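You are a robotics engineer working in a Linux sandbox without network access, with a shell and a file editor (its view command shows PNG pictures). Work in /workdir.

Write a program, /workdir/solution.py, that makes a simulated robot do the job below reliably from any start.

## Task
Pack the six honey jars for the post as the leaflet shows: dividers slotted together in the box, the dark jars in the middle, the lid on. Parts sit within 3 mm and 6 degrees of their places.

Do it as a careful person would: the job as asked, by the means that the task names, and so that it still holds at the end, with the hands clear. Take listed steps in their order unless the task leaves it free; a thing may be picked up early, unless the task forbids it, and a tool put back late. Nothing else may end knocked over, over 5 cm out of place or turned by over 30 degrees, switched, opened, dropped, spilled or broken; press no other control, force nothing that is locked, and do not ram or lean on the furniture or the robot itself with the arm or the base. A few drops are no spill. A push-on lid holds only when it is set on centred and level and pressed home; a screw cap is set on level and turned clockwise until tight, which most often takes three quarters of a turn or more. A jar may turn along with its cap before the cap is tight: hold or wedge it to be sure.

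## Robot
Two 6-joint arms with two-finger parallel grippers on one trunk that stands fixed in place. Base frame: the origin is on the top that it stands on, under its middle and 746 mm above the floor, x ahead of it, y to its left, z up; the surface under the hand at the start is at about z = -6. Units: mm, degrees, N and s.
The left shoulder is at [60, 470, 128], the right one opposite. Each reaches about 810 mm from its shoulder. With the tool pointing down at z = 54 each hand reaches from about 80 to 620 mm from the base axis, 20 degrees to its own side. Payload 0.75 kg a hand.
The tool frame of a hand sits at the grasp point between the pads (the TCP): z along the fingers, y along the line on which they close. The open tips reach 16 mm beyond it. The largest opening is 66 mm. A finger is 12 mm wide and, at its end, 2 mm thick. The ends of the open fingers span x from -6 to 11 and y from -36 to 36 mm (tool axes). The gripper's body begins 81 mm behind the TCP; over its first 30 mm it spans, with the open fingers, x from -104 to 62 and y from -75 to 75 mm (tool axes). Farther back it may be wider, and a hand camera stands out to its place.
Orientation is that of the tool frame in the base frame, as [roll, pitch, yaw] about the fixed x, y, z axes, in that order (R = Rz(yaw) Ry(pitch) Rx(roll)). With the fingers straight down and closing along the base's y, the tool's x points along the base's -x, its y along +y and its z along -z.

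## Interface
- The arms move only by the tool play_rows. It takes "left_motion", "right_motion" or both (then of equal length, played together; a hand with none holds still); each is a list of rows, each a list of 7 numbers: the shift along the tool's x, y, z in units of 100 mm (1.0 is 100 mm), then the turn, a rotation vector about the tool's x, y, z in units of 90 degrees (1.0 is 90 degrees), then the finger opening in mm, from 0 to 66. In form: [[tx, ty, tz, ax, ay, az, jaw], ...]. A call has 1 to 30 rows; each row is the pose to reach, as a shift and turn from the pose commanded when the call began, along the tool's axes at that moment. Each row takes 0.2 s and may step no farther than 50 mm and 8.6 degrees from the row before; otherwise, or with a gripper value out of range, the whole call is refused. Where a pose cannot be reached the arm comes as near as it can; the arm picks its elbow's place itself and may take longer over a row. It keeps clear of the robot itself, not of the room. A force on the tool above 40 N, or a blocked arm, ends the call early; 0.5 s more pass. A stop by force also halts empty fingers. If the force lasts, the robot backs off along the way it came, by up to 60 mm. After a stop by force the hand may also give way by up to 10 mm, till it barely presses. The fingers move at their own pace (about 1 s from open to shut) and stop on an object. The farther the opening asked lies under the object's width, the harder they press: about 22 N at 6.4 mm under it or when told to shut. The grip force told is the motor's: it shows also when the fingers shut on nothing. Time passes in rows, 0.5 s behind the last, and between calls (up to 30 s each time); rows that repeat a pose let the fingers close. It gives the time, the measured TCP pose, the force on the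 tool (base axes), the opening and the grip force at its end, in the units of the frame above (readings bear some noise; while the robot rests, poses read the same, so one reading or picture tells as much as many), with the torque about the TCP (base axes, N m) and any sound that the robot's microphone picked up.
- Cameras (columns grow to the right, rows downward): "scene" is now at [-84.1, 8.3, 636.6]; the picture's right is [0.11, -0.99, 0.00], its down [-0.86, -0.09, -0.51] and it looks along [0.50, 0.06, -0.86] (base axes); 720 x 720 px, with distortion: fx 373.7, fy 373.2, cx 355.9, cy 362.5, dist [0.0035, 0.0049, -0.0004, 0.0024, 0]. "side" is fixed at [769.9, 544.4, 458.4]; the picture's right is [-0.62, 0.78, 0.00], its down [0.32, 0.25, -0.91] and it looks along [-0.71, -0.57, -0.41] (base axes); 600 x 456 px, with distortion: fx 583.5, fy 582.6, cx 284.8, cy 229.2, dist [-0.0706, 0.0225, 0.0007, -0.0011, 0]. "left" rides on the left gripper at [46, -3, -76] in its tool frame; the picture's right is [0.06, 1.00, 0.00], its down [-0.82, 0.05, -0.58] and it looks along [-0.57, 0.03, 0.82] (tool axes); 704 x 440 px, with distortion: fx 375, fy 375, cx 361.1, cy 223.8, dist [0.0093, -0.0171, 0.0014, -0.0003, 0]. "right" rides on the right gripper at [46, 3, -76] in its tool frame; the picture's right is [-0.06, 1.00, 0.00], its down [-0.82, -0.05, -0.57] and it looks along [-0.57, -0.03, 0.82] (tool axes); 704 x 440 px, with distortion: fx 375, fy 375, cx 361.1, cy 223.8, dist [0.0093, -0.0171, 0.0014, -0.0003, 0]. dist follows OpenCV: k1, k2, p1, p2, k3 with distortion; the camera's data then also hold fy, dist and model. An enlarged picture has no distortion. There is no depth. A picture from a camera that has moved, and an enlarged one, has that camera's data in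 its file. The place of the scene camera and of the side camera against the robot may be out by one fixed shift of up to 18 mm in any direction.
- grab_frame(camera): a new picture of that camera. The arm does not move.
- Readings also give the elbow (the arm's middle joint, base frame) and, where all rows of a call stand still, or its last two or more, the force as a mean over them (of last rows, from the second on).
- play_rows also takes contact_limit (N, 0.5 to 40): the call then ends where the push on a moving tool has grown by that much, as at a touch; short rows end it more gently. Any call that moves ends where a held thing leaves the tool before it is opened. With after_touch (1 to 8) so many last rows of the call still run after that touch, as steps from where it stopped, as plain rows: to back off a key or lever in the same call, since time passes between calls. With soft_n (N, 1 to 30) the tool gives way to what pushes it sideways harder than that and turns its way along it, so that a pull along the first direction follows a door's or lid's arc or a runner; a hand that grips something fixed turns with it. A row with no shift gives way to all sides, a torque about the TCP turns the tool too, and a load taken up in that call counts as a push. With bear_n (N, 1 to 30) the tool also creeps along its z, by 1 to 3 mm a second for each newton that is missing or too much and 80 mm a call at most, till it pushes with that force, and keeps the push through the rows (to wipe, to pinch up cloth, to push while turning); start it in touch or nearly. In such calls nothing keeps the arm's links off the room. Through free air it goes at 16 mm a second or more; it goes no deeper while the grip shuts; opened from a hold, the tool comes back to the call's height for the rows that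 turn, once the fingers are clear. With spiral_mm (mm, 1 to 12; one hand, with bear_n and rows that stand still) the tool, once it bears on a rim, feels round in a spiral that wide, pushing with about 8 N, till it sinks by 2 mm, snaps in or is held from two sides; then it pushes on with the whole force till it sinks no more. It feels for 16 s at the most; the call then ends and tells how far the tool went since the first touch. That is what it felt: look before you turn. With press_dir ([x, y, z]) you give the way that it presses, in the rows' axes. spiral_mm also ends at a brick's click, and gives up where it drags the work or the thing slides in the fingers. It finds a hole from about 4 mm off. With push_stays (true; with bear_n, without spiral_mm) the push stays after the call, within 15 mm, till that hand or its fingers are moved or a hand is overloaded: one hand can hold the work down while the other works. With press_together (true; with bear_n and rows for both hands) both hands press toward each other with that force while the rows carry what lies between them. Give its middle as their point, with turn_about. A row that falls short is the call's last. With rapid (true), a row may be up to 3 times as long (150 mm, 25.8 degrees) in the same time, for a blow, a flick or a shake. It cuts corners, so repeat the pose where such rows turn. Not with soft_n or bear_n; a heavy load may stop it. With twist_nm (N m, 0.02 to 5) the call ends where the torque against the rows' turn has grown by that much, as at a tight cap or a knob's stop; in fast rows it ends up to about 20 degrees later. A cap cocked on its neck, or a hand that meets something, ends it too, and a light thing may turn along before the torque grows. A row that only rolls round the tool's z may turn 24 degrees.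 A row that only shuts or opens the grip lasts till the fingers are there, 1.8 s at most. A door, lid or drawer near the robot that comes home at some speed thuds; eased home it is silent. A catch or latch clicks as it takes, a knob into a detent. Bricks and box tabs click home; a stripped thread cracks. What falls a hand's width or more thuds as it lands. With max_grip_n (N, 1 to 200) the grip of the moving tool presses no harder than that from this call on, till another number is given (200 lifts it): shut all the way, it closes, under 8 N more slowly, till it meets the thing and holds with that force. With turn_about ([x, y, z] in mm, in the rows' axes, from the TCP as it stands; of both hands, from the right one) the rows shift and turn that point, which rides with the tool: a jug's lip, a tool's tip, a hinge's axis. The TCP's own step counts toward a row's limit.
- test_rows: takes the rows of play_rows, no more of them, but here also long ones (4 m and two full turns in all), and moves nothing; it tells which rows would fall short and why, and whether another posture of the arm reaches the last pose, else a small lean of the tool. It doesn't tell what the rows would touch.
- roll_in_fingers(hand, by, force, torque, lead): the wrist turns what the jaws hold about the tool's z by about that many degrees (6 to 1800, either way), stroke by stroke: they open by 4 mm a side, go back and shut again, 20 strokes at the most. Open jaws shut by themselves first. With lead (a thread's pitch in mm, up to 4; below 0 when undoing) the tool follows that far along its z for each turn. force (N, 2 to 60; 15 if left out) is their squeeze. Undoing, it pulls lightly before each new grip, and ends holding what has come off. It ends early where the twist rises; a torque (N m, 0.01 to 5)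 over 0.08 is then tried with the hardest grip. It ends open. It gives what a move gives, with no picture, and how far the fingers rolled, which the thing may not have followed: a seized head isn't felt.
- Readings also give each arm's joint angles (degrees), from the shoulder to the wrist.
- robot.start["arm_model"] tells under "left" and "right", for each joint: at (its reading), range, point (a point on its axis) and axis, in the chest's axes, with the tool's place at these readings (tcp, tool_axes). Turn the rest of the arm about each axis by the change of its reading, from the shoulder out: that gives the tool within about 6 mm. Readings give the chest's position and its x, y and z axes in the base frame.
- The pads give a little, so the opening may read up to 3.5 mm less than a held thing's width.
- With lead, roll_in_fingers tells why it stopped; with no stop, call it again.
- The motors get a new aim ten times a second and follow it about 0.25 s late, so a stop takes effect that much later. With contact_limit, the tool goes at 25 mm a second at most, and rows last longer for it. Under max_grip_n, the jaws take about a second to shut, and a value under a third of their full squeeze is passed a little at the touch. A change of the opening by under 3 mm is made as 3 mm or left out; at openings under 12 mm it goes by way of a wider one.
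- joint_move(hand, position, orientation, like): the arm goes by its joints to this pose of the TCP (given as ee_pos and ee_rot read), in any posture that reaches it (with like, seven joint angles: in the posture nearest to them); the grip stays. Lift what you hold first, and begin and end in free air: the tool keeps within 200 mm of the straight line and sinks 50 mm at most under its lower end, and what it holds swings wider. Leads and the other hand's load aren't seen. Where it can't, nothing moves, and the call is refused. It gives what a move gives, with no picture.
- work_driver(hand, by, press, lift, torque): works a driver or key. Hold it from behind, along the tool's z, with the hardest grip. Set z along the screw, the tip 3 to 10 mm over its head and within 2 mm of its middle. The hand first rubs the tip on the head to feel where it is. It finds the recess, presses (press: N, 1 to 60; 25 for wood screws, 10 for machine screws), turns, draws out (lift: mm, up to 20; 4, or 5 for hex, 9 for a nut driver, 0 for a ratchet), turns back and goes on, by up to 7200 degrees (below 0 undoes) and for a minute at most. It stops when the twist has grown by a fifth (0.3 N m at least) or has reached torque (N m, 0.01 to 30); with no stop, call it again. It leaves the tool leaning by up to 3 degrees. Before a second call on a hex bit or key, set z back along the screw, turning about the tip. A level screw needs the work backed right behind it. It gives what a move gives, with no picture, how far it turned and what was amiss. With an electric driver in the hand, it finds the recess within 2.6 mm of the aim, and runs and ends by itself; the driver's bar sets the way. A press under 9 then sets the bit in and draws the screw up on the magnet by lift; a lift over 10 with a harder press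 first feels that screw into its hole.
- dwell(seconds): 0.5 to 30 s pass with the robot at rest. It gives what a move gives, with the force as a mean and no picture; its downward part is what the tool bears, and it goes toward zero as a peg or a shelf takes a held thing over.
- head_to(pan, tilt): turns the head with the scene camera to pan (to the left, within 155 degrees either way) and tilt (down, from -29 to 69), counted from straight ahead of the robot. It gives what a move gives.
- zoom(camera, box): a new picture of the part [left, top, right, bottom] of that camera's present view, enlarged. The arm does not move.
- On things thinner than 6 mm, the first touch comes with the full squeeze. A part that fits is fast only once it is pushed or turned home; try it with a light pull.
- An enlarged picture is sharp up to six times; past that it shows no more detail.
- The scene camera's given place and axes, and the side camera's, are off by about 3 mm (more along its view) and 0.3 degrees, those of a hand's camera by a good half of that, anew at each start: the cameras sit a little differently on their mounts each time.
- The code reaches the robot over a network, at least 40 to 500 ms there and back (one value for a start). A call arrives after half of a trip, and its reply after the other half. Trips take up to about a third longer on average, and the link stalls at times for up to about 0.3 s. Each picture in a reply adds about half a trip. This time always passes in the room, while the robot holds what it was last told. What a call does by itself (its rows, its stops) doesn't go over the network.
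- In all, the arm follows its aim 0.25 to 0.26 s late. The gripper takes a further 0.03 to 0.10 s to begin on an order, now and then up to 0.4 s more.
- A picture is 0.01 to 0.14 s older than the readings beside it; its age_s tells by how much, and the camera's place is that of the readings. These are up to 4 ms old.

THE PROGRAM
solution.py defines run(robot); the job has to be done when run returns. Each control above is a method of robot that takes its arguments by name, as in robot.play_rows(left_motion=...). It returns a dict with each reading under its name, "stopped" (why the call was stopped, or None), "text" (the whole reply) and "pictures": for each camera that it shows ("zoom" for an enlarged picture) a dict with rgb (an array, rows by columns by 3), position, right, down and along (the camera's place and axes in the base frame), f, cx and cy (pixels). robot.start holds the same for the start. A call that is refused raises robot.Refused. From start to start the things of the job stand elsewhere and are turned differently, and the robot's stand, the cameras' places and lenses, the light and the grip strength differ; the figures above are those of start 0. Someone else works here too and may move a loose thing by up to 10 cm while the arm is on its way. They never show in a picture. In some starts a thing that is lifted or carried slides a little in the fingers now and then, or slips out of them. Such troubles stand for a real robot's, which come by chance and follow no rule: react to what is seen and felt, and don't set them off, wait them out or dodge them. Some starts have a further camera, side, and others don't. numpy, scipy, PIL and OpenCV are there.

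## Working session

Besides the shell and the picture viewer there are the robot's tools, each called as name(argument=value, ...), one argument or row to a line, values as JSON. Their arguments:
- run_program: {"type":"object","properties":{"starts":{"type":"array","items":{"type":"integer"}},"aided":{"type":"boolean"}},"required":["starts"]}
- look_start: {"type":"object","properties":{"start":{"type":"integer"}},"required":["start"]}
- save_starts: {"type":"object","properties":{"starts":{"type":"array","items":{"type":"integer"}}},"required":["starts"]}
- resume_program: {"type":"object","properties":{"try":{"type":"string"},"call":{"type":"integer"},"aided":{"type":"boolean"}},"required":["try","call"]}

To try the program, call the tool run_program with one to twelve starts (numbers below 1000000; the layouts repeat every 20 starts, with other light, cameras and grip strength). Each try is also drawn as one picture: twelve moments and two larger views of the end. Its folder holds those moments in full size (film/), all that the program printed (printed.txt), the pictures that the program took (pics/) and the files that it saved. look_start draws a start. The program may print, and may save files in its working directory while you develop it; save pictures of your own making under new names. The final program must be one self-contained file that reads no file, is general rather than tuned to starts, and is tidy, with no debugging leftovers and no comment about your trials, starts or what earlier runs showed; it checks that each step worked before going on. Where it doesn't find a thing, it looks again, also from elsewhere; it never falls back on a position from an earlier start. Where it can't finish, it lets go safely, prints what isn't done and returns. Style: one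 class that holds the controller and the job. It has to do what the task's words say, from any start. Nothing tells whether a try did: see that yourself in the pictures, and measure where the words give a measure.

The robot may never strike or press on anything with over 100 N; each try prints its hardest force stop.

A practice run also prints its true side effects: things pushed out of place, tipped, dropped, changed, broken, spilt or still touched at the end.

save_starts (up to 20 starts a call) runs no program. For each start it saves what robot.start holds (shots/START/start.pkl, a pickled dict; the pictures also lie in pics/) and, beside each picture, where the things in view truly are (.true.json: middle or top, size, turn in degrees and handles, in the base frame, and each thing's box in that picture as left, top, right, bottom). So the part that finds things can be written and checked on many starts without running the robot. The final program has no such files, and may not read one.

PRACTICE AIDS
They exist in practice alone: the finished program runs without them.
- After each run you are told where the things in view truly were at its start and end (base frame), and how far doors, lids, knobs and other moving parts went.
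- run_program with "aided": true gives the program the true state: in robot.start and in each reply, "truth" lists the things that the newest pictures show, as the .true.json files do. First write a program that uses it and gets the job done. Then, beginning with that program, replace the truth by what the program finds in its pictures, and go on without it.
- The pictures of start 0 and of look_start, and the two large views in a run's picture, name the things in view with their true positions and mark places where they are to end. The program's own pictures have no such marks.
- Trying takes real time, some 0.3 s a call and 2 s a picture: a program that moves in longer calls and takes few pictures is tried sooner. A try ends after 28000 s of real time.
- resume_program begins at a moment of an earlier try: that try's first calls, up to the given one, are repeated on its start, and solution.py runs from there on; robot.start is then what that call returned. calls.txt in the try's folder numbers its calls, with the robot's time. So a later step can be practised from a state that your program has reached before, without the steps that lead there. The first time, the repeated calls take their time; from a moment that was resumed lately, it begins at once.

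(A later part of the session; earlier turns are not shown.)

View /workdir/pics/all0.png

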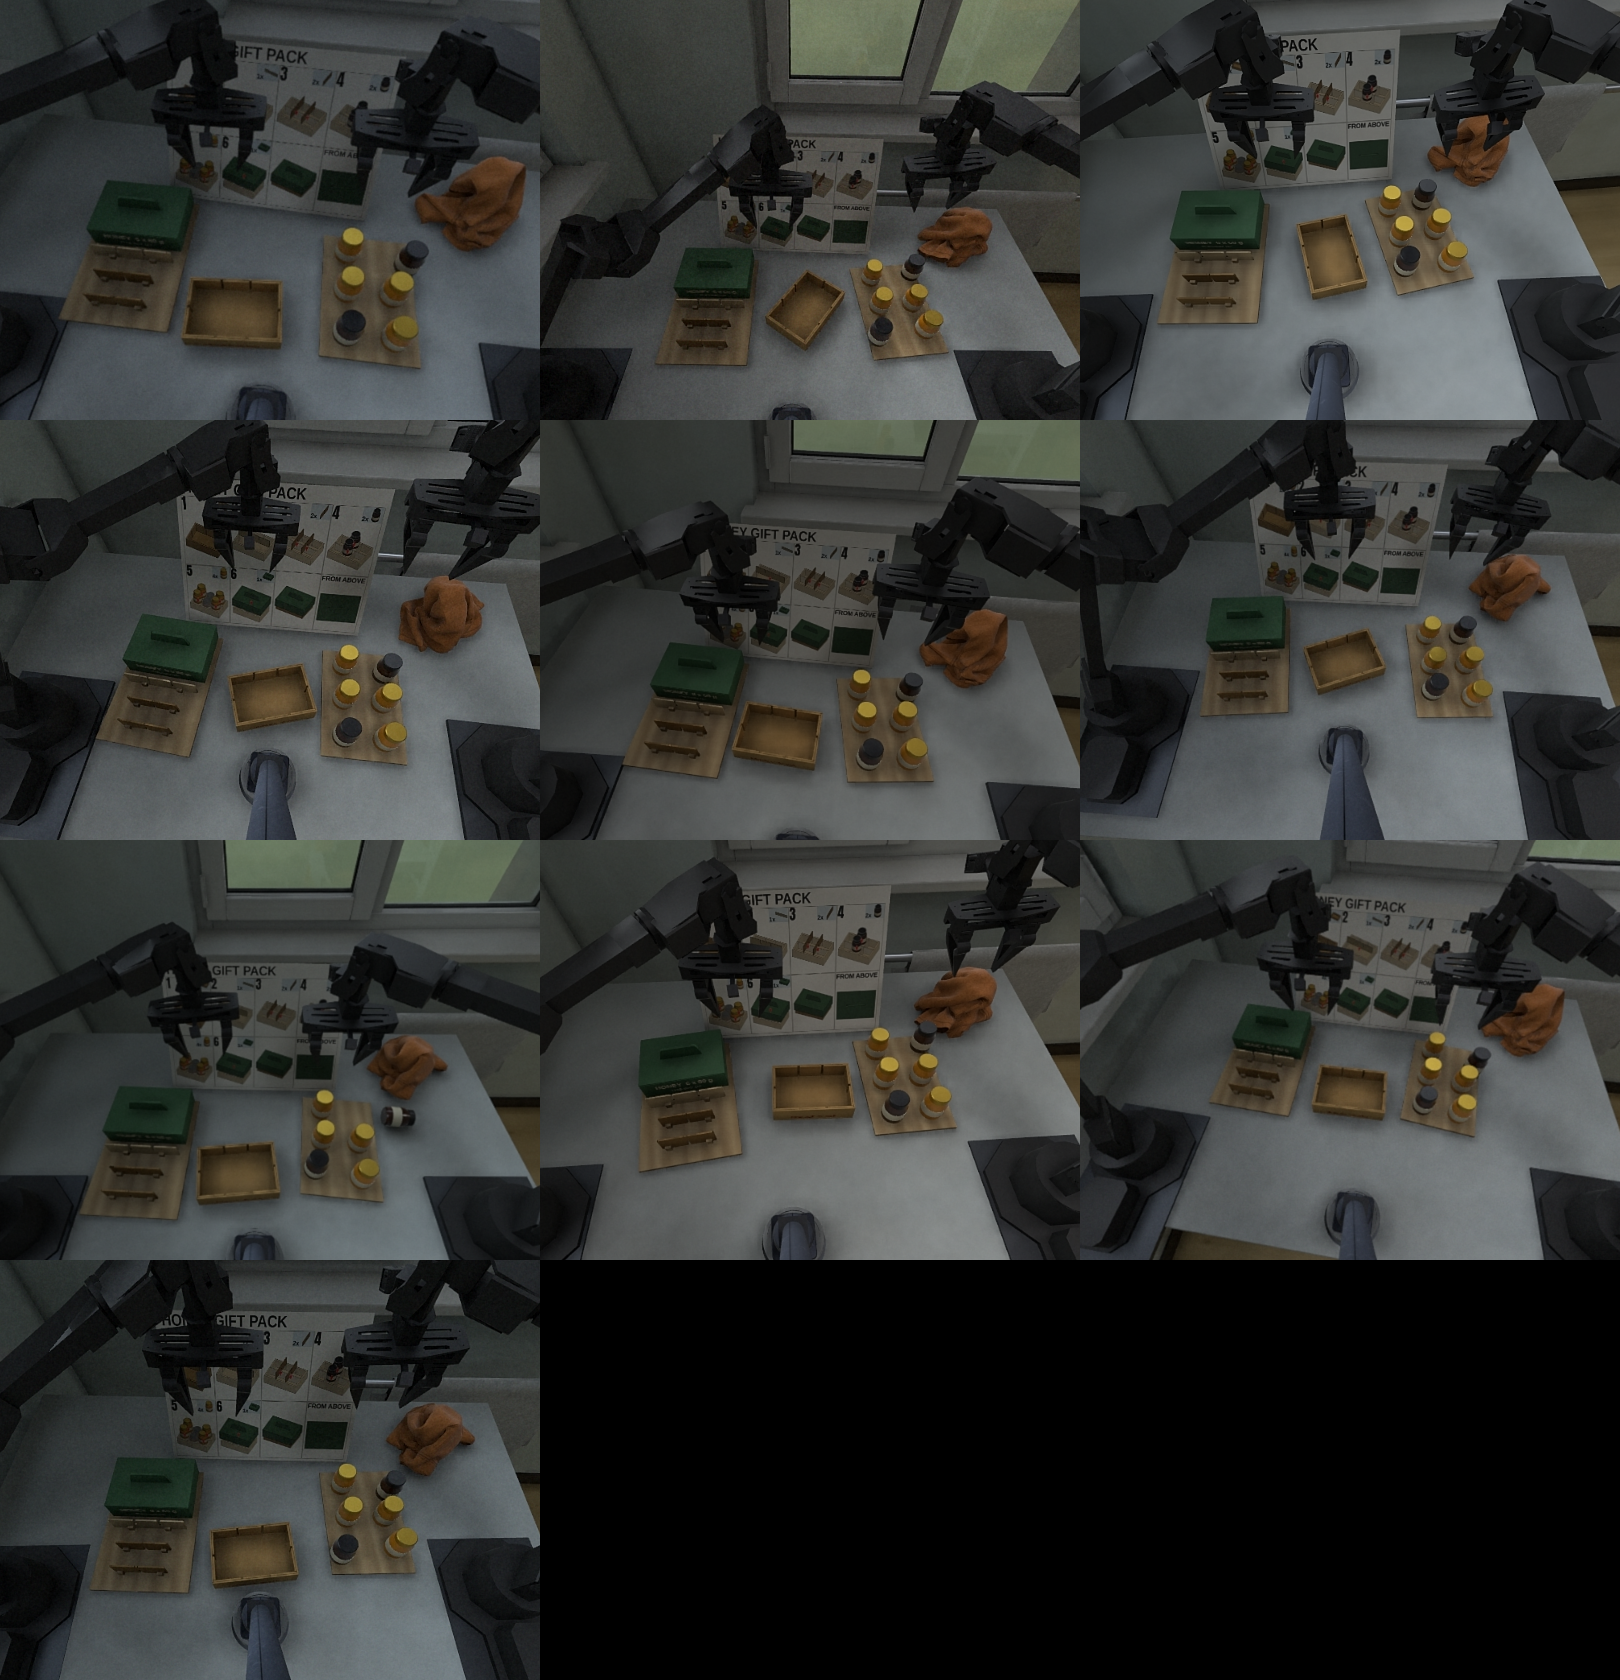

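View /workdir/pics/all1.png

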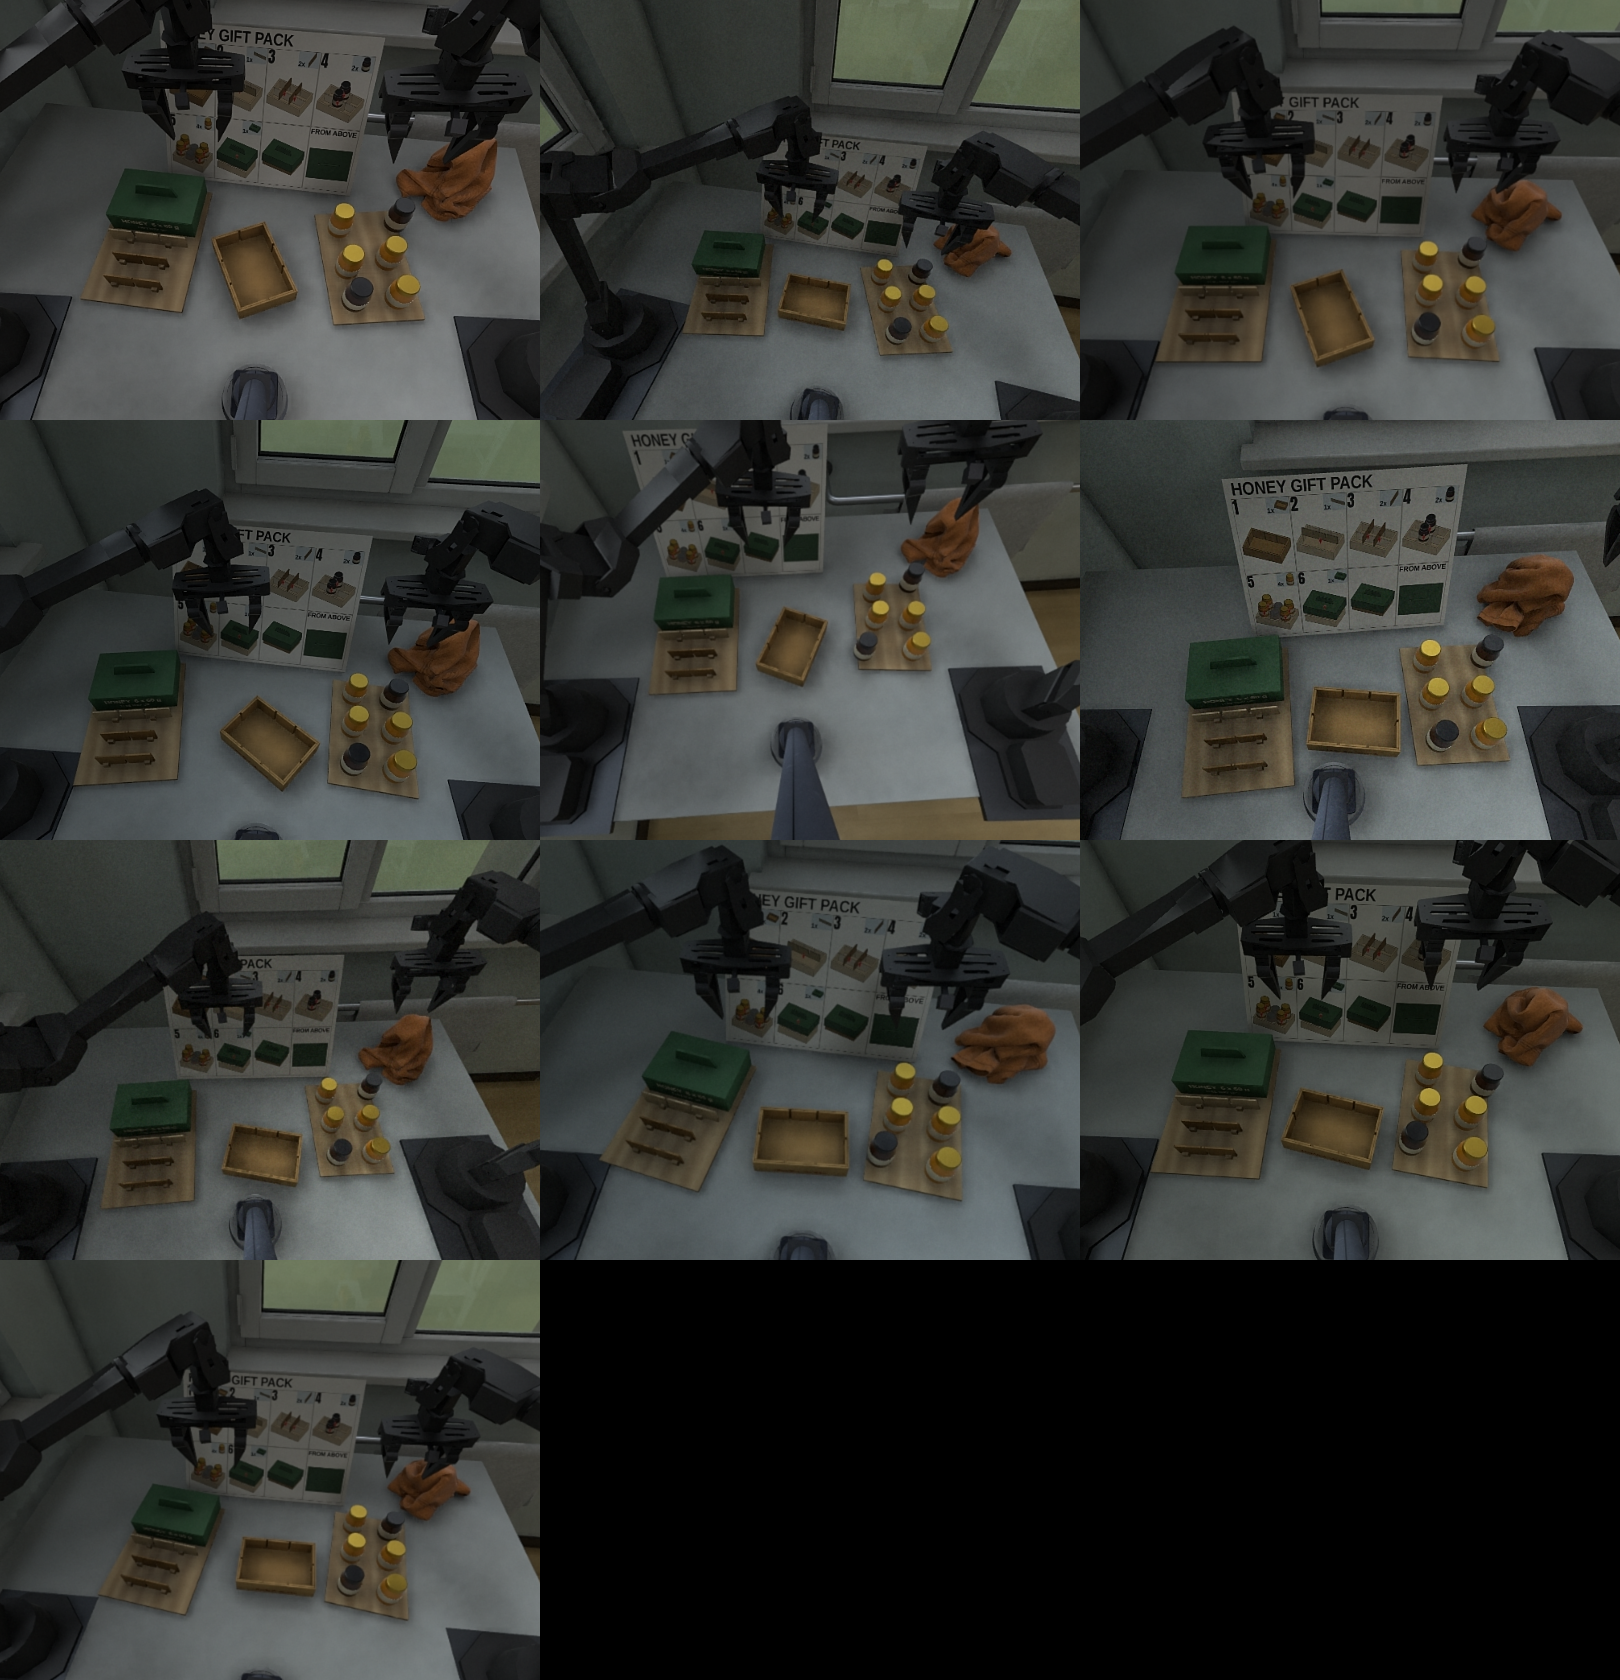

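```bash
cd /workdir; mkdir -p dev; cat > solution.py <<'EOF'
import numpy as np, pickle, cv2
from scipy.spatial.transform import Rotation as Rot

def proj(p,P):
    d=np.array(P,float)-p['position']
    return p['cx']+p['f']*(d@p['right'])/(d@p['along']), p['cy']+p['f']*(d@p['down'])/(d@p['along'])

def run(robot):
    s=robot.start
    T={t['name']:t for t in s['truth']}
    print(s['truth'])
    n=10
    r=robot.play_rows(left_motion=[[0,2.8*(i+1)/n,0,0,0,0,66] for i in range(n)],right_motion=[[0,-2.4*(i+1)/n,0,0,0,0,66] for i in range(n)])
    print(r['text']); print(r.keys(), r['pictures'].keys())
    sc=s['pictures']['scene']
    def z(cam,P,h):
        u,v=proj(s['pictures'][cam],P)
        r=robot.zoom(camera=cam,box=[int(u-h),int(v-h),int(u+h),int(v+h)])
        print(r['text'],{k:(v if k!='rgb' else v.shape) for k,v in r['pictures']['zoom'].items()})
    c=np.array(T['honey pack leaflet']['centre'])
    z('scene',c,130)
    z('scene',c+[0,100,50],60)
    z('scene',c+[0,-100,50],60)
    z('scene',c+[0,100,-70],60)
    z('scene',c+[0,-100,-70],60)
    z('scene',T['honey gift box']['centre'],60)
    z('scene',T['short card divider']['centre'],60)
    z('scene',T['green box lid']['centre'],60)
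    z('scene',T['jar board']['centre'],70)
    z('side',T['honey gift box']['centre'],70)
    z('side',T['short card divider']['centre'],70)
    z('side',T['jar board']['centre'],70)
EOF
```

```text
(no output)
```

run_program(
  starts=[0],
  aided=true,
)

```text
start 0: the program ran to its end; ended at 5 s after 13 calls; force stops 0; side effects: none; picture: runs/002_start0/film.png
truly, at the start (base frame, mm): honey gift box middle [169.0, 65.0, 14.0], turned 94.0 degrees; long card divider middle [264.0, 277.0, 20.0], turned -91.0 degrees; short card divider middle [164.0, 278.0, 20.0], turned -91.0 degrees; short card divider middle [214.0, 278.0, 20.0], turned -91.0 degrees; green box lid middle [352.0, 276.0, 40.0], turned -91.0 degrees; light honey jar middle [237.0, -133.0, 35.0], turned 89.0 degrees; light honey jar middle [154.0, -214.0, 35.0], turned 89.0 degrees; light honey jar middle [319.0, -134.0, 35.0], turned 89.0 degrees; light honey jar middle [236.0, -215.0, 35.0], turned 89.0 degrees; dark honey jar middle [155.0, -132.0, 35.0], turned 89.0 degrees; dark honey jar middle [304.0, -247.0, 35.0], turned 46.0 degrees; jar board middle [236.0, -174.0, -2.0], turned -91.0 degrees; honey pack leaflet middle [518.0, 30.0, 127.0], turned -93.0 degrees; divider board middle [269.0, 277.0, 4.0], turned -91.0 degrees; small orange t-shirt middle [464.0, -401.0, 28.0], its own corners (two of the hem, then the upper outer ends) [[454.0, -444.0, -5.0], [437.0, -393.0, -4.0], [461.0, -285.0, -5.0], [519.0, -444.0, -5.0]], the middle of its top edge [466.0, -371.0, 50.0], 18% lying open
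truly, at the end (base frame, mm): honey gift box middle [169.0, 65.0, 14.0], turned 94.0 degrees; long card divider middle [264.0, 277.0, 20.0], turned -91.0 degrees; short card divider middle [164.0, 278.0, 20.0], turned -91.0 degrees; short card divider middle [214.0, 278.0, 20.0], turned -91.0 degrees; green box lid middle [352.0, 276.0, 40.0], turned -91.0 degrees; light honey jar middle [237.0, -133.0, 35.0], turned 89.0 degrees; light honey jar middle [154.0, -214.0, 35.0], turned 89.0 degrees; light honey jar middle [319.0, -134.0, 35.0], turned 89.0 degrees; light honey jar middle [236.0, -215.0, 35.0], turned 89.0 degrees; dark honey jar middle [155.0, -132.0, 35.0], turned 89.0 degrees; dark honey jar middle [304.0, -247.0, 35.0], turned 46.0 degrees; small orange t-shirt middle [464.0, -401.0, 28.0], its own corners (two of the hem, then the upper outer ends) [[454.0, -444.0, -5.0], [437.0, -393.0, -4.0], [461.0, -285.0, -5.0], [519.0, -444.0, -5.0]], the middle of its top edge [466.0, -371.0, 50.0], 18% lying open; divider board middle [269.0, 277.0, 4.0], turned -91.0 degrees; jar board middle [236.0, -174.0, -2.0], turned -91.0 degrees; honey pack leaflet middle [518.0, 30.0, 127.0], turned -93.0 degrees
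 ,  0.0552, -0.8619]), 'f': 2239.2, 'cx': 515.9, 'cy': 1010.5, 'age_s': 0.121, 'rgb': (720, 720, 3)}
6.00 times; it has an f, cx and cy of its own {'position': array([-84.1,   8.3, 636.6]), 'right': array([ 0.1088, -0.9941,  0.    ]), 'down': array([-0.8568, -0.0938, -0.507 ]), 'along': array([ 0.504 ,  0.0552, -0.8619]), 'f': 2242.2, 'cx': -35.1, 'cy': 962.8, 'age_s': 0.1, 'rgb': (720, 720, 3)}
5.99 times; it has an f, cx and cy of its own {'position': array([-84.1,   8.3, 636.6]), 'right': array([ 0.1088, -0.9941,  0.    ]), 'down': array([-0.8568, -0.0938, -0.507 ]), 'along': array([ 0.504 ,  0.0552, -0.8619]), 'f': 2237.7, 'cx': 461.8, 'cy': 51.0, 'age_s': 0.103, 'rgb': (720, 720, 3)}
5.98 times; it has an f, cx and cy of its own {'position': array([-84.1,   8.3, 636.6]), 'right': array([ 0.1088, -0.9941,  0.    ]), 'down': array([-0.8568, -0.0938, -0.507 ]), 'along': array([ 0.504 ,  0.0552, -0.8619]), 'f': 2234.7, 'cx': 1120.3, 'cy': 260.7, 'age_s': 0.116, 'rgb': (720, 720, 3)}
5.98 times; it has an f, cx and cy of its own {'position': array([-84.1,   8.3, 636.6]), 'right': array([ 0.1088, -0.9941,  0.    ]), 'down': array([-0.8568, -0.0938, -0.507 ]), 'along': array([ 0.504 ,  0.0552, -0.8619]), 'f': 2236.3, 'cx': 1019.0, 'cy': 650.3, 'age_s': 0.118, 'rgb': (720, 720, 3)}
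5.14 times; it has an f, cx and cy of its own {'position': array([-84.1,   8.3, 636.6]), 'right': array([ 0.1088, -0.9941,  0.    ]), 'down': array([-0.8568, -0.0938, -0.507 ]), 'along': array([ 0.504 ,  0.0552, -0.8619]), 'f': 1921.3, 'cx': -224.4, 'cy': 182.4, 'age_s': 0.121, 'rgb': (720, 720, 3)}
3.22 times; it has an f, cx and cy of its own {'position': array([769.9, 544.4, 458.4]), 'right': array([-0.623 ,  0.7822,  0.    ]), 'down': array([ 0.3174,  0.2527, -0.914 ]), 'along': array([-0.715 , -0.5694, -0.4057]), 'f': 1878.3, 'cx': 302.3, 'cy': 26.3, 'age_s': 0.105, 'rgb': (453, 600, 3)}
3.17 times; it has an f, cx and cy of its own {'position': array([769.9, 544.4, 458.4]), 'right': array([-0.623 ,  0.7822,  0.    ]), 'down': array([ 0.3174,  0.2527, -0.914 ]), 'along': array([-0.715 , -0.5694, -0.4057]), 'f': 1849.5, 'cx': -54.0, 'cy': -177.4, 'age_s': 0.108, 'rgb': (453, 600, 3)}
3.20 times; it has an f, cx and cy of its own {'position': array([769.9, 544.4, 458.4]), 'right': array([-0.623 ,  0.7822,  0.    ]), 'down': array([ 0.3174,  0.2527, -0.914 ]), 'along': array([-0.715 , -0.5694, -0.4057]), 'f': 1867.8, 'cx': 744.3, 'cy': 94.4, 'age_s': 0.111, 'rgb': (453, 600, 3)}
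```

```bash
cd /workdir; ls runs/002_start0 runs/002_start0/pics; cat runs/002_start0/calls.txt | head -3 | cut -c1-300; sed -n 2,26p runs/002_start0/printed.txt | cut -c1-600; head -c 600 runs/002_start0/printed.txt
cat > dev/mont.py <<'EOF'
import sys,numpy as np
from PIL import Image
def mont(files,out,cols=2,gamma=0.7,scale=1):
    ims=[Image.open(f).convert('RGB') if isinstance(f,str) else Image.fromarray(f) for f in files]
    w=max(i.width for i in ims);h=max(i.height for i in ims)
    rows=(len(ims)+cols-1)//cols
    W=Image.new('RGB',(w*cols,h*rows))
    for j,im in enumerate(ims): W.paste(im,((j%cols)*w,(j//cols)*h))
    a=(255*(np.asarray(W)/255.)**gamma).astype('uint8')
    W=Image.fromarray(a)
    if scale!=1: W=W.resize((int(W.width*scale),int(W.height*scale)),Image.LANCZOS)
    W.save(out)
if __name__=='__main__':
    mont(sys.argv[4:],sys.argv[1],int(sys.argv[2]),scale=float(sys.argv[3]))
EOF
```

```text
runs/002_start0:
calls.txt
film
film.png
pics
printed.txt
solution.py

runs/002_start0/pics:
000_left.json
000_left.png
000_right.json
000_right.png
000_scene.json
000_scene.png
000_side.json
000_side.png
002_zoom.json
002_zoom.png
003_zoom.json
003_zoom.png
004_zoom.json
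004_zoom.png
005_zoom.json
005_zoom.png
006_zoom.json
006_zoom.png
007_zoom.json
007_zoom.png
008_zoom.json
008_zoom.png
009_zoom.json
009_zoom.png
010_zoom.json
010_zoom.png
011_zoom.json
011_zoom.png
012_zoom.json
012_zoom.png
013_zoom.json
013_zoom.png
1 2.6 s play_rows
2 2.7 s zoom
3 2.9 s zoom
time_s: 2.6
left_ee_pos: [337.4, 389.8, 215.1]
left_ee_rot: [179.8, -1.4, 179.9]
left_wrist_force: [8.0, -3.3, 4.3]
left_wrist_torque: [0.08, 0.15, 0.0]
left_gripper_width: 65.9
left_grip_force: 0.0
left_joint angles: [16.0, -12.3, 0.0, 106.0, 0.2, 87.8, 15.8]
left_elbow: [54.1, 471.9, 434.2]
right_ee_pos: [318.7, -396.2, 214.8]
right_ee_rot: [-180.0, -0.7, 180.0]
right_wrist_force: [8.4, 2.4, 2.1]
right_wrist_torque: [-0.02, -0.22, 0.0]
right_gripper_width: 65.9
right_grip_force: 0.0
right_joint angles: [15.8, -16.5, 0.0, 109.9, 0.2, 87.3, 15.7]
right_elbow: [33.1, -478.0, 433.1]
left joints allow a turn about the tool's z of: [190.0, -160.0]
right joints allow a turn about the tool's z of: [160.0, -190.0]
chest position: [0.1, -0.1, 128.1]
chest axes: [[1.0, 0.0, 0.0], [0.0, 1.0, 0.0], [0.0, 0.0, 1.0]]
head pan, tilt: [6.2, 59.5]
dict_keys(['stopped', 'text', 'time_s', 'left_ee_pos', 'left_ee_rot', 'left_wrist_force', 'left_wrist_torque', 'left_gripper_width', 'left_grip_force', 'left_joint angles', 'left_elbow', 'right_ee_pos', 'right_ee_rot', 'right_wrist_force', 'right_wrist_torque', 'right_gripper_width', 'right_grip_force', 'right_joint angles', 'right_elbow', "left joints allow a turn about the tool's z of", "right joints allow a turn about the tool's z of", 'chest position', 'chest axes', 'head pan, tilt', 'truth', 'pictures']) dict_keys([])
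2.77 times; it has an f, cx and cy of its own {'position': array([-84.1,   8.3, 636.6]), 'right': array([ 0.1088, -0.9941,  0.    ]), 'down': array([-0.8568, -0.0938, -0.507 ]), 'along': array([ 0.504 ,  0.0552, -0.8619]), 'f': 1036.0, 'cx': 302.4, 'cy': 721.0, 'age_s': 0.102, 'rgb': (720, 720, 3)}
5.99 times; it has an f, cx and cy of its own {'position': array([-84.1,   8.3, 636.6]), 'right': array([ 0.1088, -0.9941,  0.    ]), 'down': array([-0.8568, -0.0938, -0.507 ]), 'along': array([ 0.504 ,  0.0552, -0.8619]), 'f': 2239.2, 'cx': 540.1, 'cy': 1297.4, 'age_s': 0.105, 'rgb': (720, 720, 3)}
[{'name': 'honey gift box', 'centre': [169.0, 65.0, 14.0], 'size': [167.0, 115.0, 40.0], 'yaw': 94.0, 'tilt': 0, 'foot_top_z': [-6.0, 34.0]}, {'name': 'long card divider', 'centre': [264.0, 277.0, 20.0], 'size': [159.0, 3.0, 36.0], 'yaw': -91.0, 'tilt': 0, 'foot_top_z': [2.0, 38.0]}, {'name': 'short card divider', 'centre': [164.0, 278.0, 20.0], 'size': [107.0, 3.0, 36.0], 'yaw': -91.0, 'tilt': 0, 'foot_top_z': [2.0, 38.0]}, {'name': 'short card divider', 'centre': [214.0, 278.0, 20.0], 'size': [107.0, 3.0, 36.0], 'yaw': -91.0, 'tilt': 0, 'foot_top_z': [2.0, 38.0]}, {'name': 'green box lid', '
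```

```bash
cd /workdir; P=runs/002_start0/pics; python3 dev/mont.py pics/m1.png 2 1 $P/00[3-6]_zoom.png; python3 dev/mont.py pics/m2.png 3 0.9 $P/00[7-9]_zoom.png $P/01[1-3]_zoom.png
```

```text
(no output)
```

View /workdir/pics/m1.png

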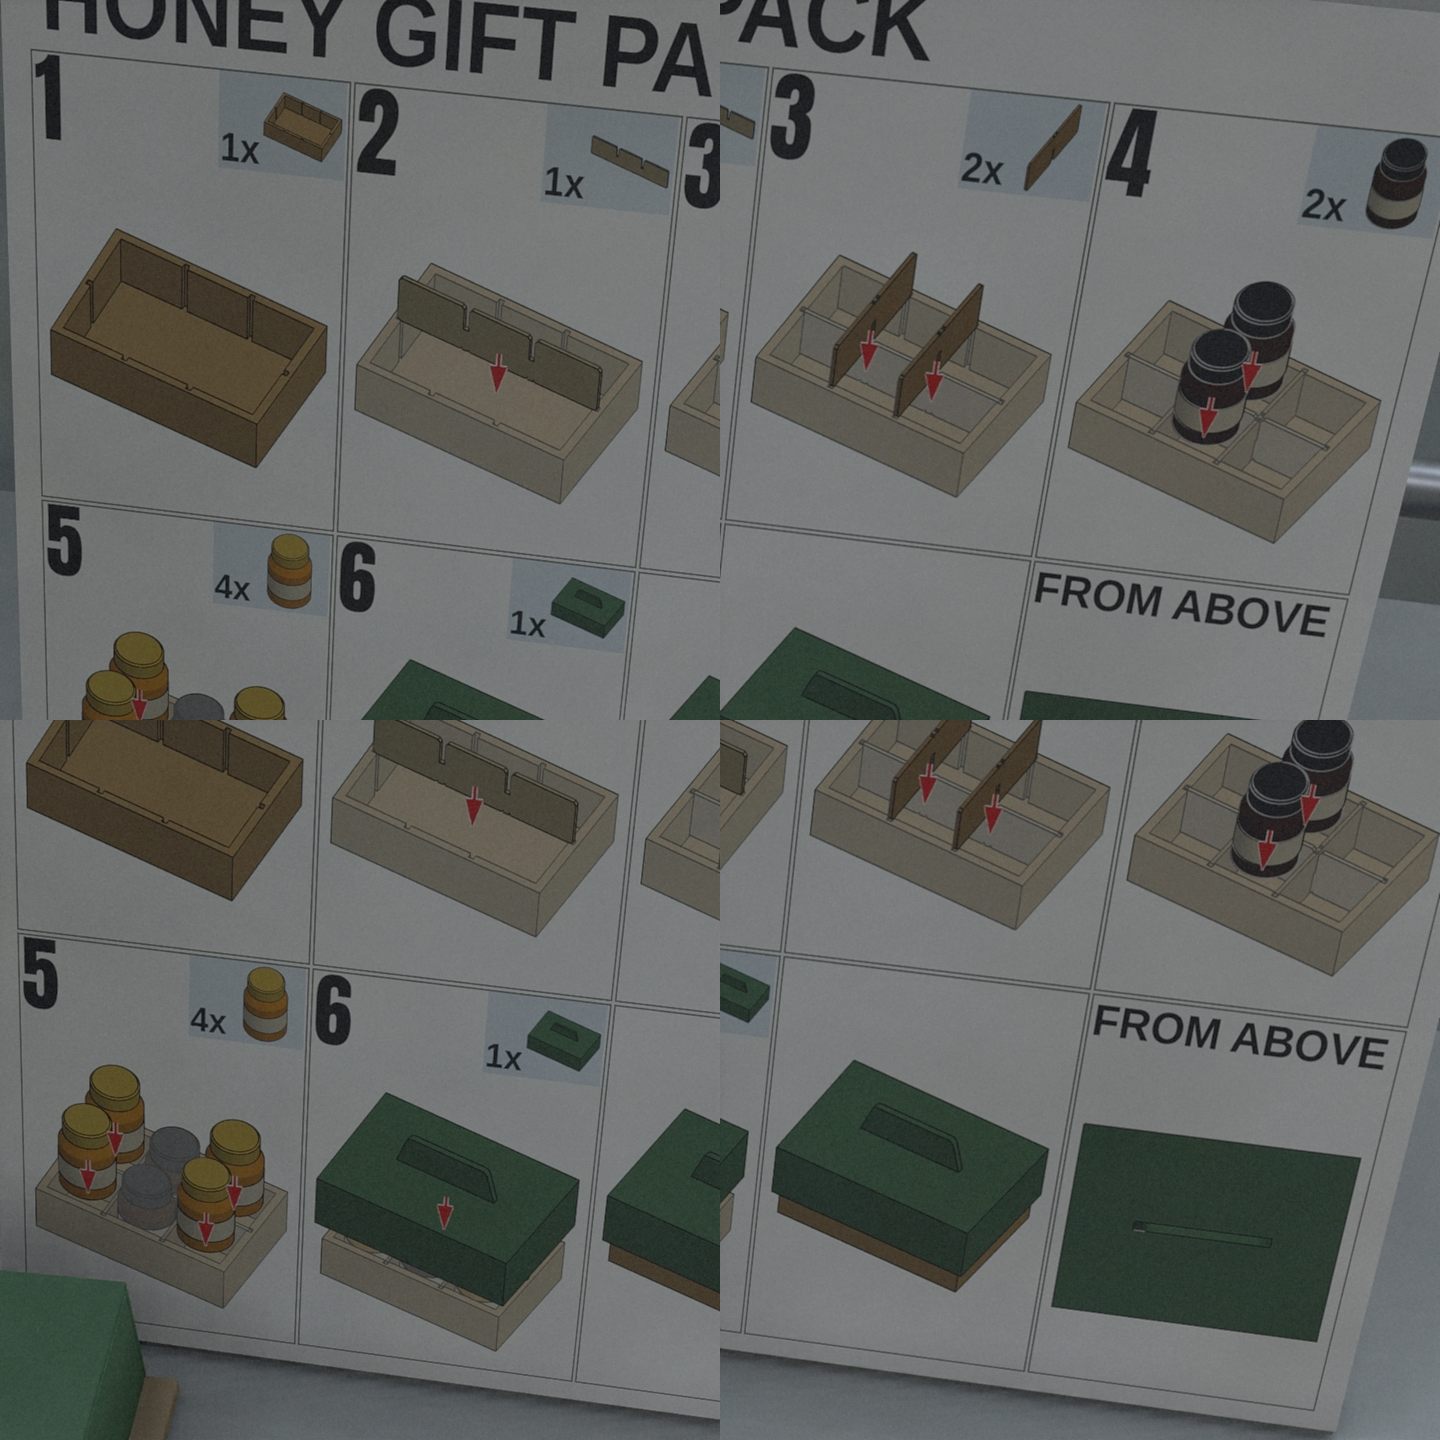

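View /workdir/pics/m2.png

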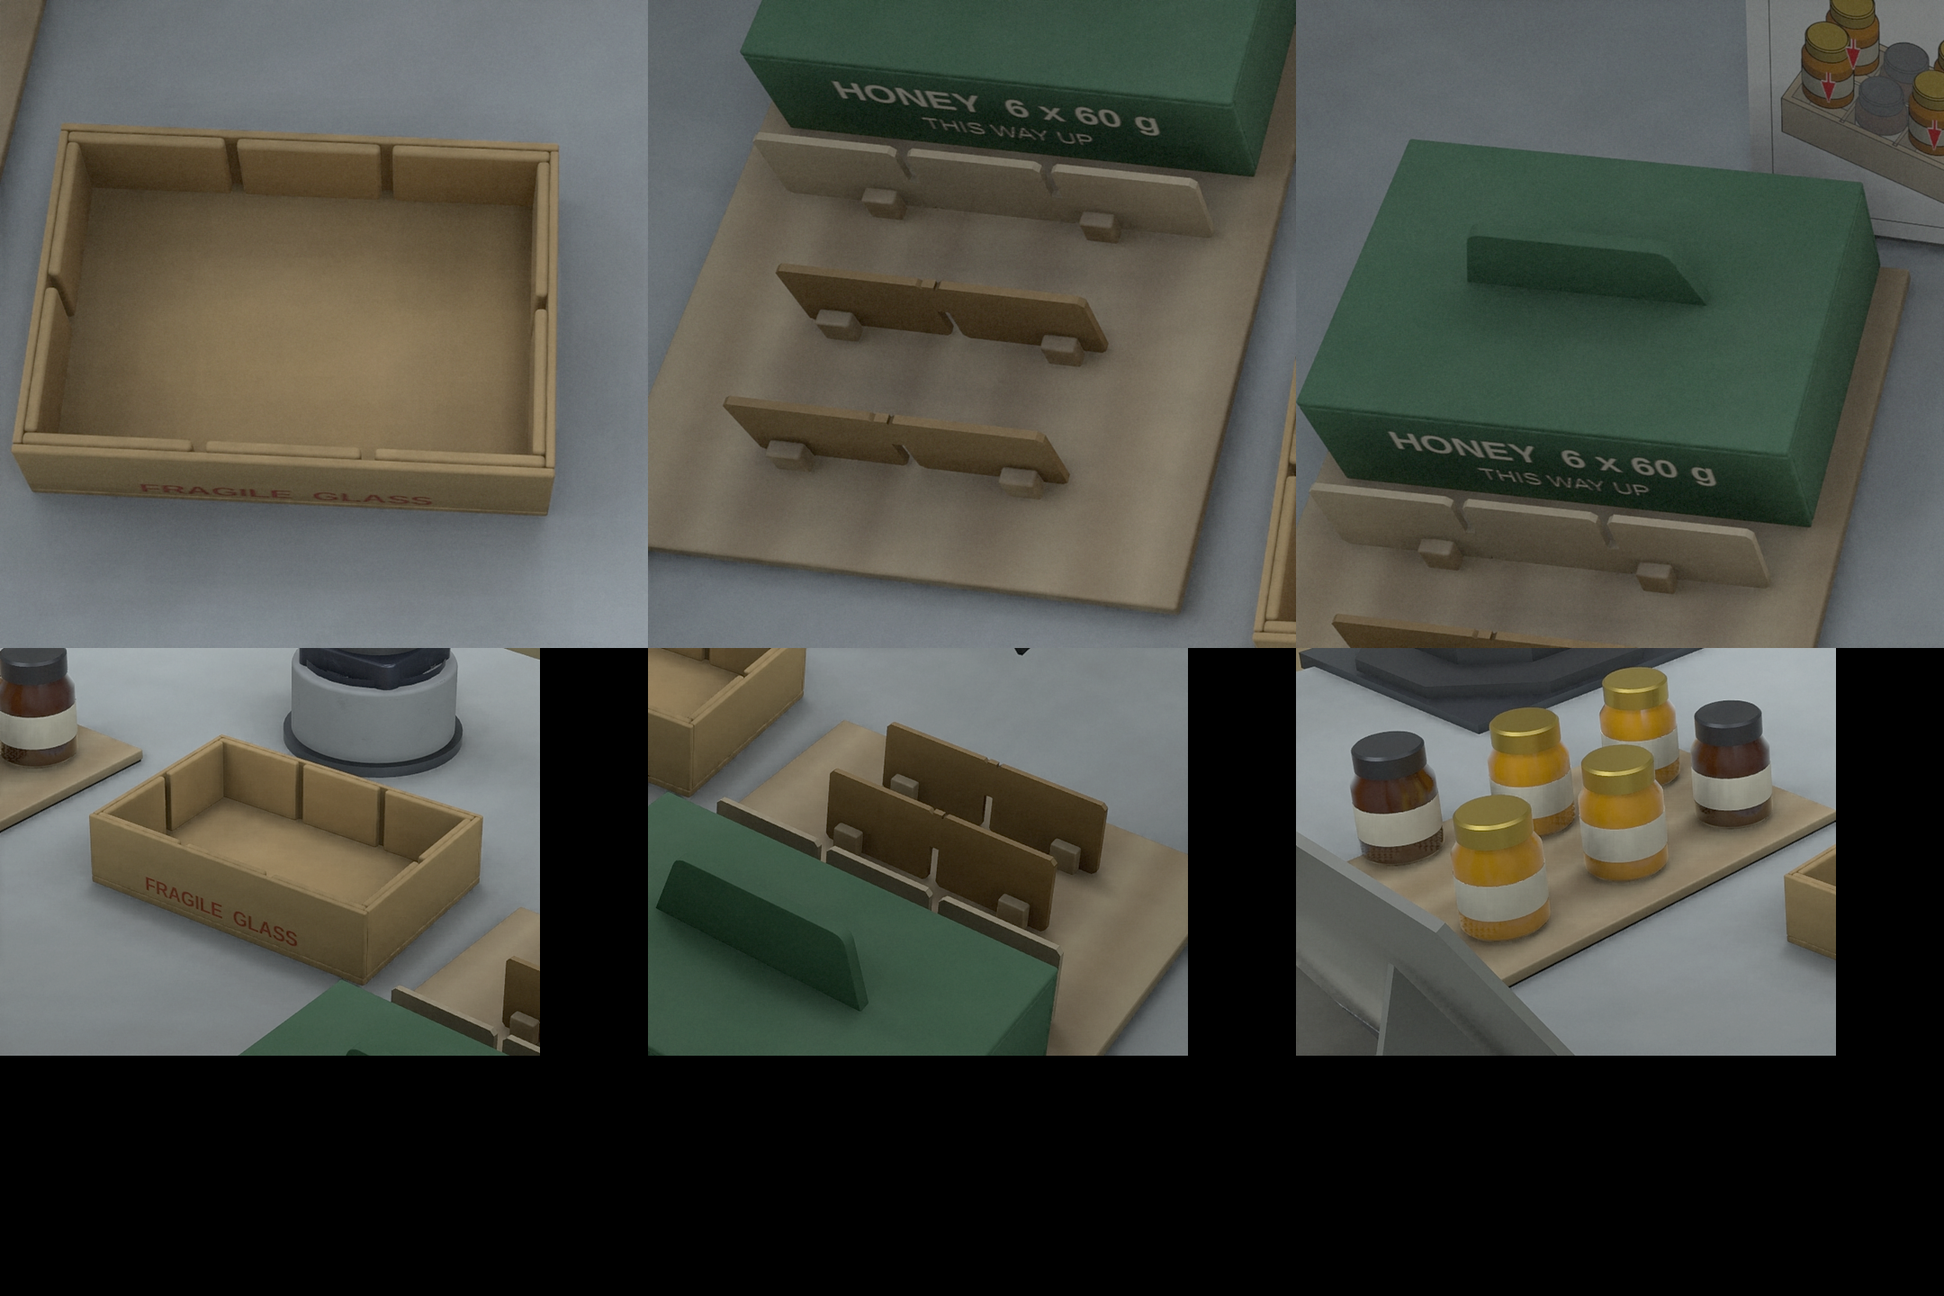

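```bash
cd /workdir; cat > dev/base0.py <<'EOF'
import numpy as np, pickle, cv2
from scipy.spatial.transform import Rotation as Rot
np.set_printoptions(precision=2,suppress=True,linewidth=200)
def proj(p,P):
    d=np.array(P,float)-p['position']
    return p['cx']+p['f']*(d@p['right'])/(d@p['along']), p['cy']+p['f']*(d@p['down'])/(d@p['along'])
def pose(p,psi=0,R=None):
    T=np.eye(4);T[:3,3]=p
    T[:3,:3]=Rot.from_euler('z',psi,degrees=True).as_matrix()@np.diag([-1.,1,-1]) if R is None else R
    return T
class B:
    def __init__(s,robot):
        s.r=robot;s.last=robot.start;s.log=[]
        s.cmd={h:s.read(h) for h in('left','right')}
        s.jaw={h:66 for h in s.cmd}
    def read(s,h):
        return pose(s.last[h+'_ee_pos'],R=Rot.from_euler('xyz',s.last[h+'_ee_rot'],degrees=True).as_matrix())
    def rows(s,h,Ts,jaw=None):
        if jaw is not None: s.jaw[h]=jaw
        I=np.linalg.inv(s.cmd[h]);out=[]
        for T in Ts:
            D=I@T
            out.append([*map(float,D[:3,3]/100),*map(float,Rot.from_matrix(D[:3,:3]).as_rotvec(degrees=True)/90),float(s.jaw[h])])
        return out
    def play(s,h,Ts,jaw=None,tag='',**k):
        s.last=s.r.play_rows(**{h+'_motion':s.rows(h,Ts,jaw)},**k)
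        s.cmd[h]=Ts[-1].copy()
        s.note(h,tag)
    def note(s,h,tag):
        M=s.read(h);C=s.cmd[h]
        print(tag,h[0],'t',s.last['time_s'],'cmd',C[:3,3],'err',M[:3,3]-C[:3,3],Rot.from_matrix(M[:3,:3]@C[:3,:3].T).as_rotvec(degrees=True),'F',s.last[h+'_wrist_force'],'w',s.last[h+'_gripper_width'],'q',s.last[h+'_joint angles'],s.last['stopped'] or '')
        s.log.append(dict(tag=tag,cmd={k:v.copy() for k,v in s.cmd.items()},r={k:v for k,v in s.last.items() if k!='pictures'}))
    def go(s,h,T,jaw=None,step=35,hold=0,**k):
        A=s.cmd[h];rv=Rot.from_matrix(T[:3,:3]@A[:3,:3].T).as_rotvec()
        n=int(max(1,np.ceil(np.linalg.norm(T[:3,3]-A[:3,3])/step),np.ceil(np.degrees(np.linalg.norm(rv))/8)))
        Ts=[pose(A[:3,3]+(T[:3,3]-A[:3,3])*(i+1)/n,R=Rot.from_rotvec(rv*(i+1)/n).as_matrix()@A[:3,:3]) for i in range(n)]+[T]*hold
        for i in range(0,len(Ts),30): s.play(h,Ts[i:i+30],jaw,**k)
    def pic(s,c,tag=''):
        r=s.r.grab_frame(camera=c)
        s.log.append(dict(tag=tag,cam=c,pic=r['pictures'][c],truth=r.get('truth'),cmd={k:v.copy() for k,v in s.cmd.items()},r={k:v for k,v in s.last.items() if k!='pictures'}))
    def zoom(s,c,P,hw,tag=''):
        u,v=proj(s.r.start['pictures'][c],P)
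        r=s.r.zoom(camera=c,box=[int(u-hw),int(v-hw),int(u+hw),int(v+hw)])
        s.log.append(dict(tag=tag,cam=c,pic=r['pictures']['zoom'],truth=r.get('truth'),cmd={k:v.copy() for k,v in s.cmd.items()},r={k:v for k,v in s.last.items() if k!='pictures'}))
    def save(s): pickle.dump(s.log,open('log.pkl','wb'))
EOF
cat dev/base0.py - > solution.py <<'EOF'
def run(robot):
    b=B(robot)
    T={t['name']:t for t in robot.start['truth']}
    print(robot.test_rows(left_motion=[[0,0,0,0,0,0,66]]))
    print(robot.test_rows(left_motion=[[-3,-3,0,0,0,0,66]])['text'])
    bx=np.array(T['honey gift box']['centre']);ld=np.array(T['long card divider']['centre']);j=np.array(T['dark honey jar']['centre'])
    b.go('right',pose([236,-215,170],90));b.pic('right')
    b.go('right',pose([236,-215,110],90));b.pic('right');b.zoom('scene',[236,-200,60],70)
    b.go('right',pose([236,-380,200],90))
    b.go('left',pose([ld[0],ld[1],200],-90),20)
    b.go('left',pose([ld[0],ld[1],130],-90),20);b.pic('left')
    b.go('left',pose([ld[0],ld[1],85],-90),20);b.pic('left');b.zoom('scene',ld+[0,0,20],60)
    b.go('left',pose([ld[0],ld[1],130],-90),20)
    b.go('left',pose([bx[0],bx[1],130],-86),3);b.pic('left')
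    b.go('left',pose([bx[0],bx[1],80],-86),3);b.pic('left');b.zoom('scene',bx+[0,0,20],65)
    p=np.array([bx[0],bx[1],80.])
    for ax in range(3):
        for d in [1]*6+[-1]*10+[1]*4:
            p[ax]+=d
            b.go('left',pose(p,-86),tag='s%d'%ax)
            if ax<2:b.pic('left')
    b.save()
EOF
```

```text
(no output)
```

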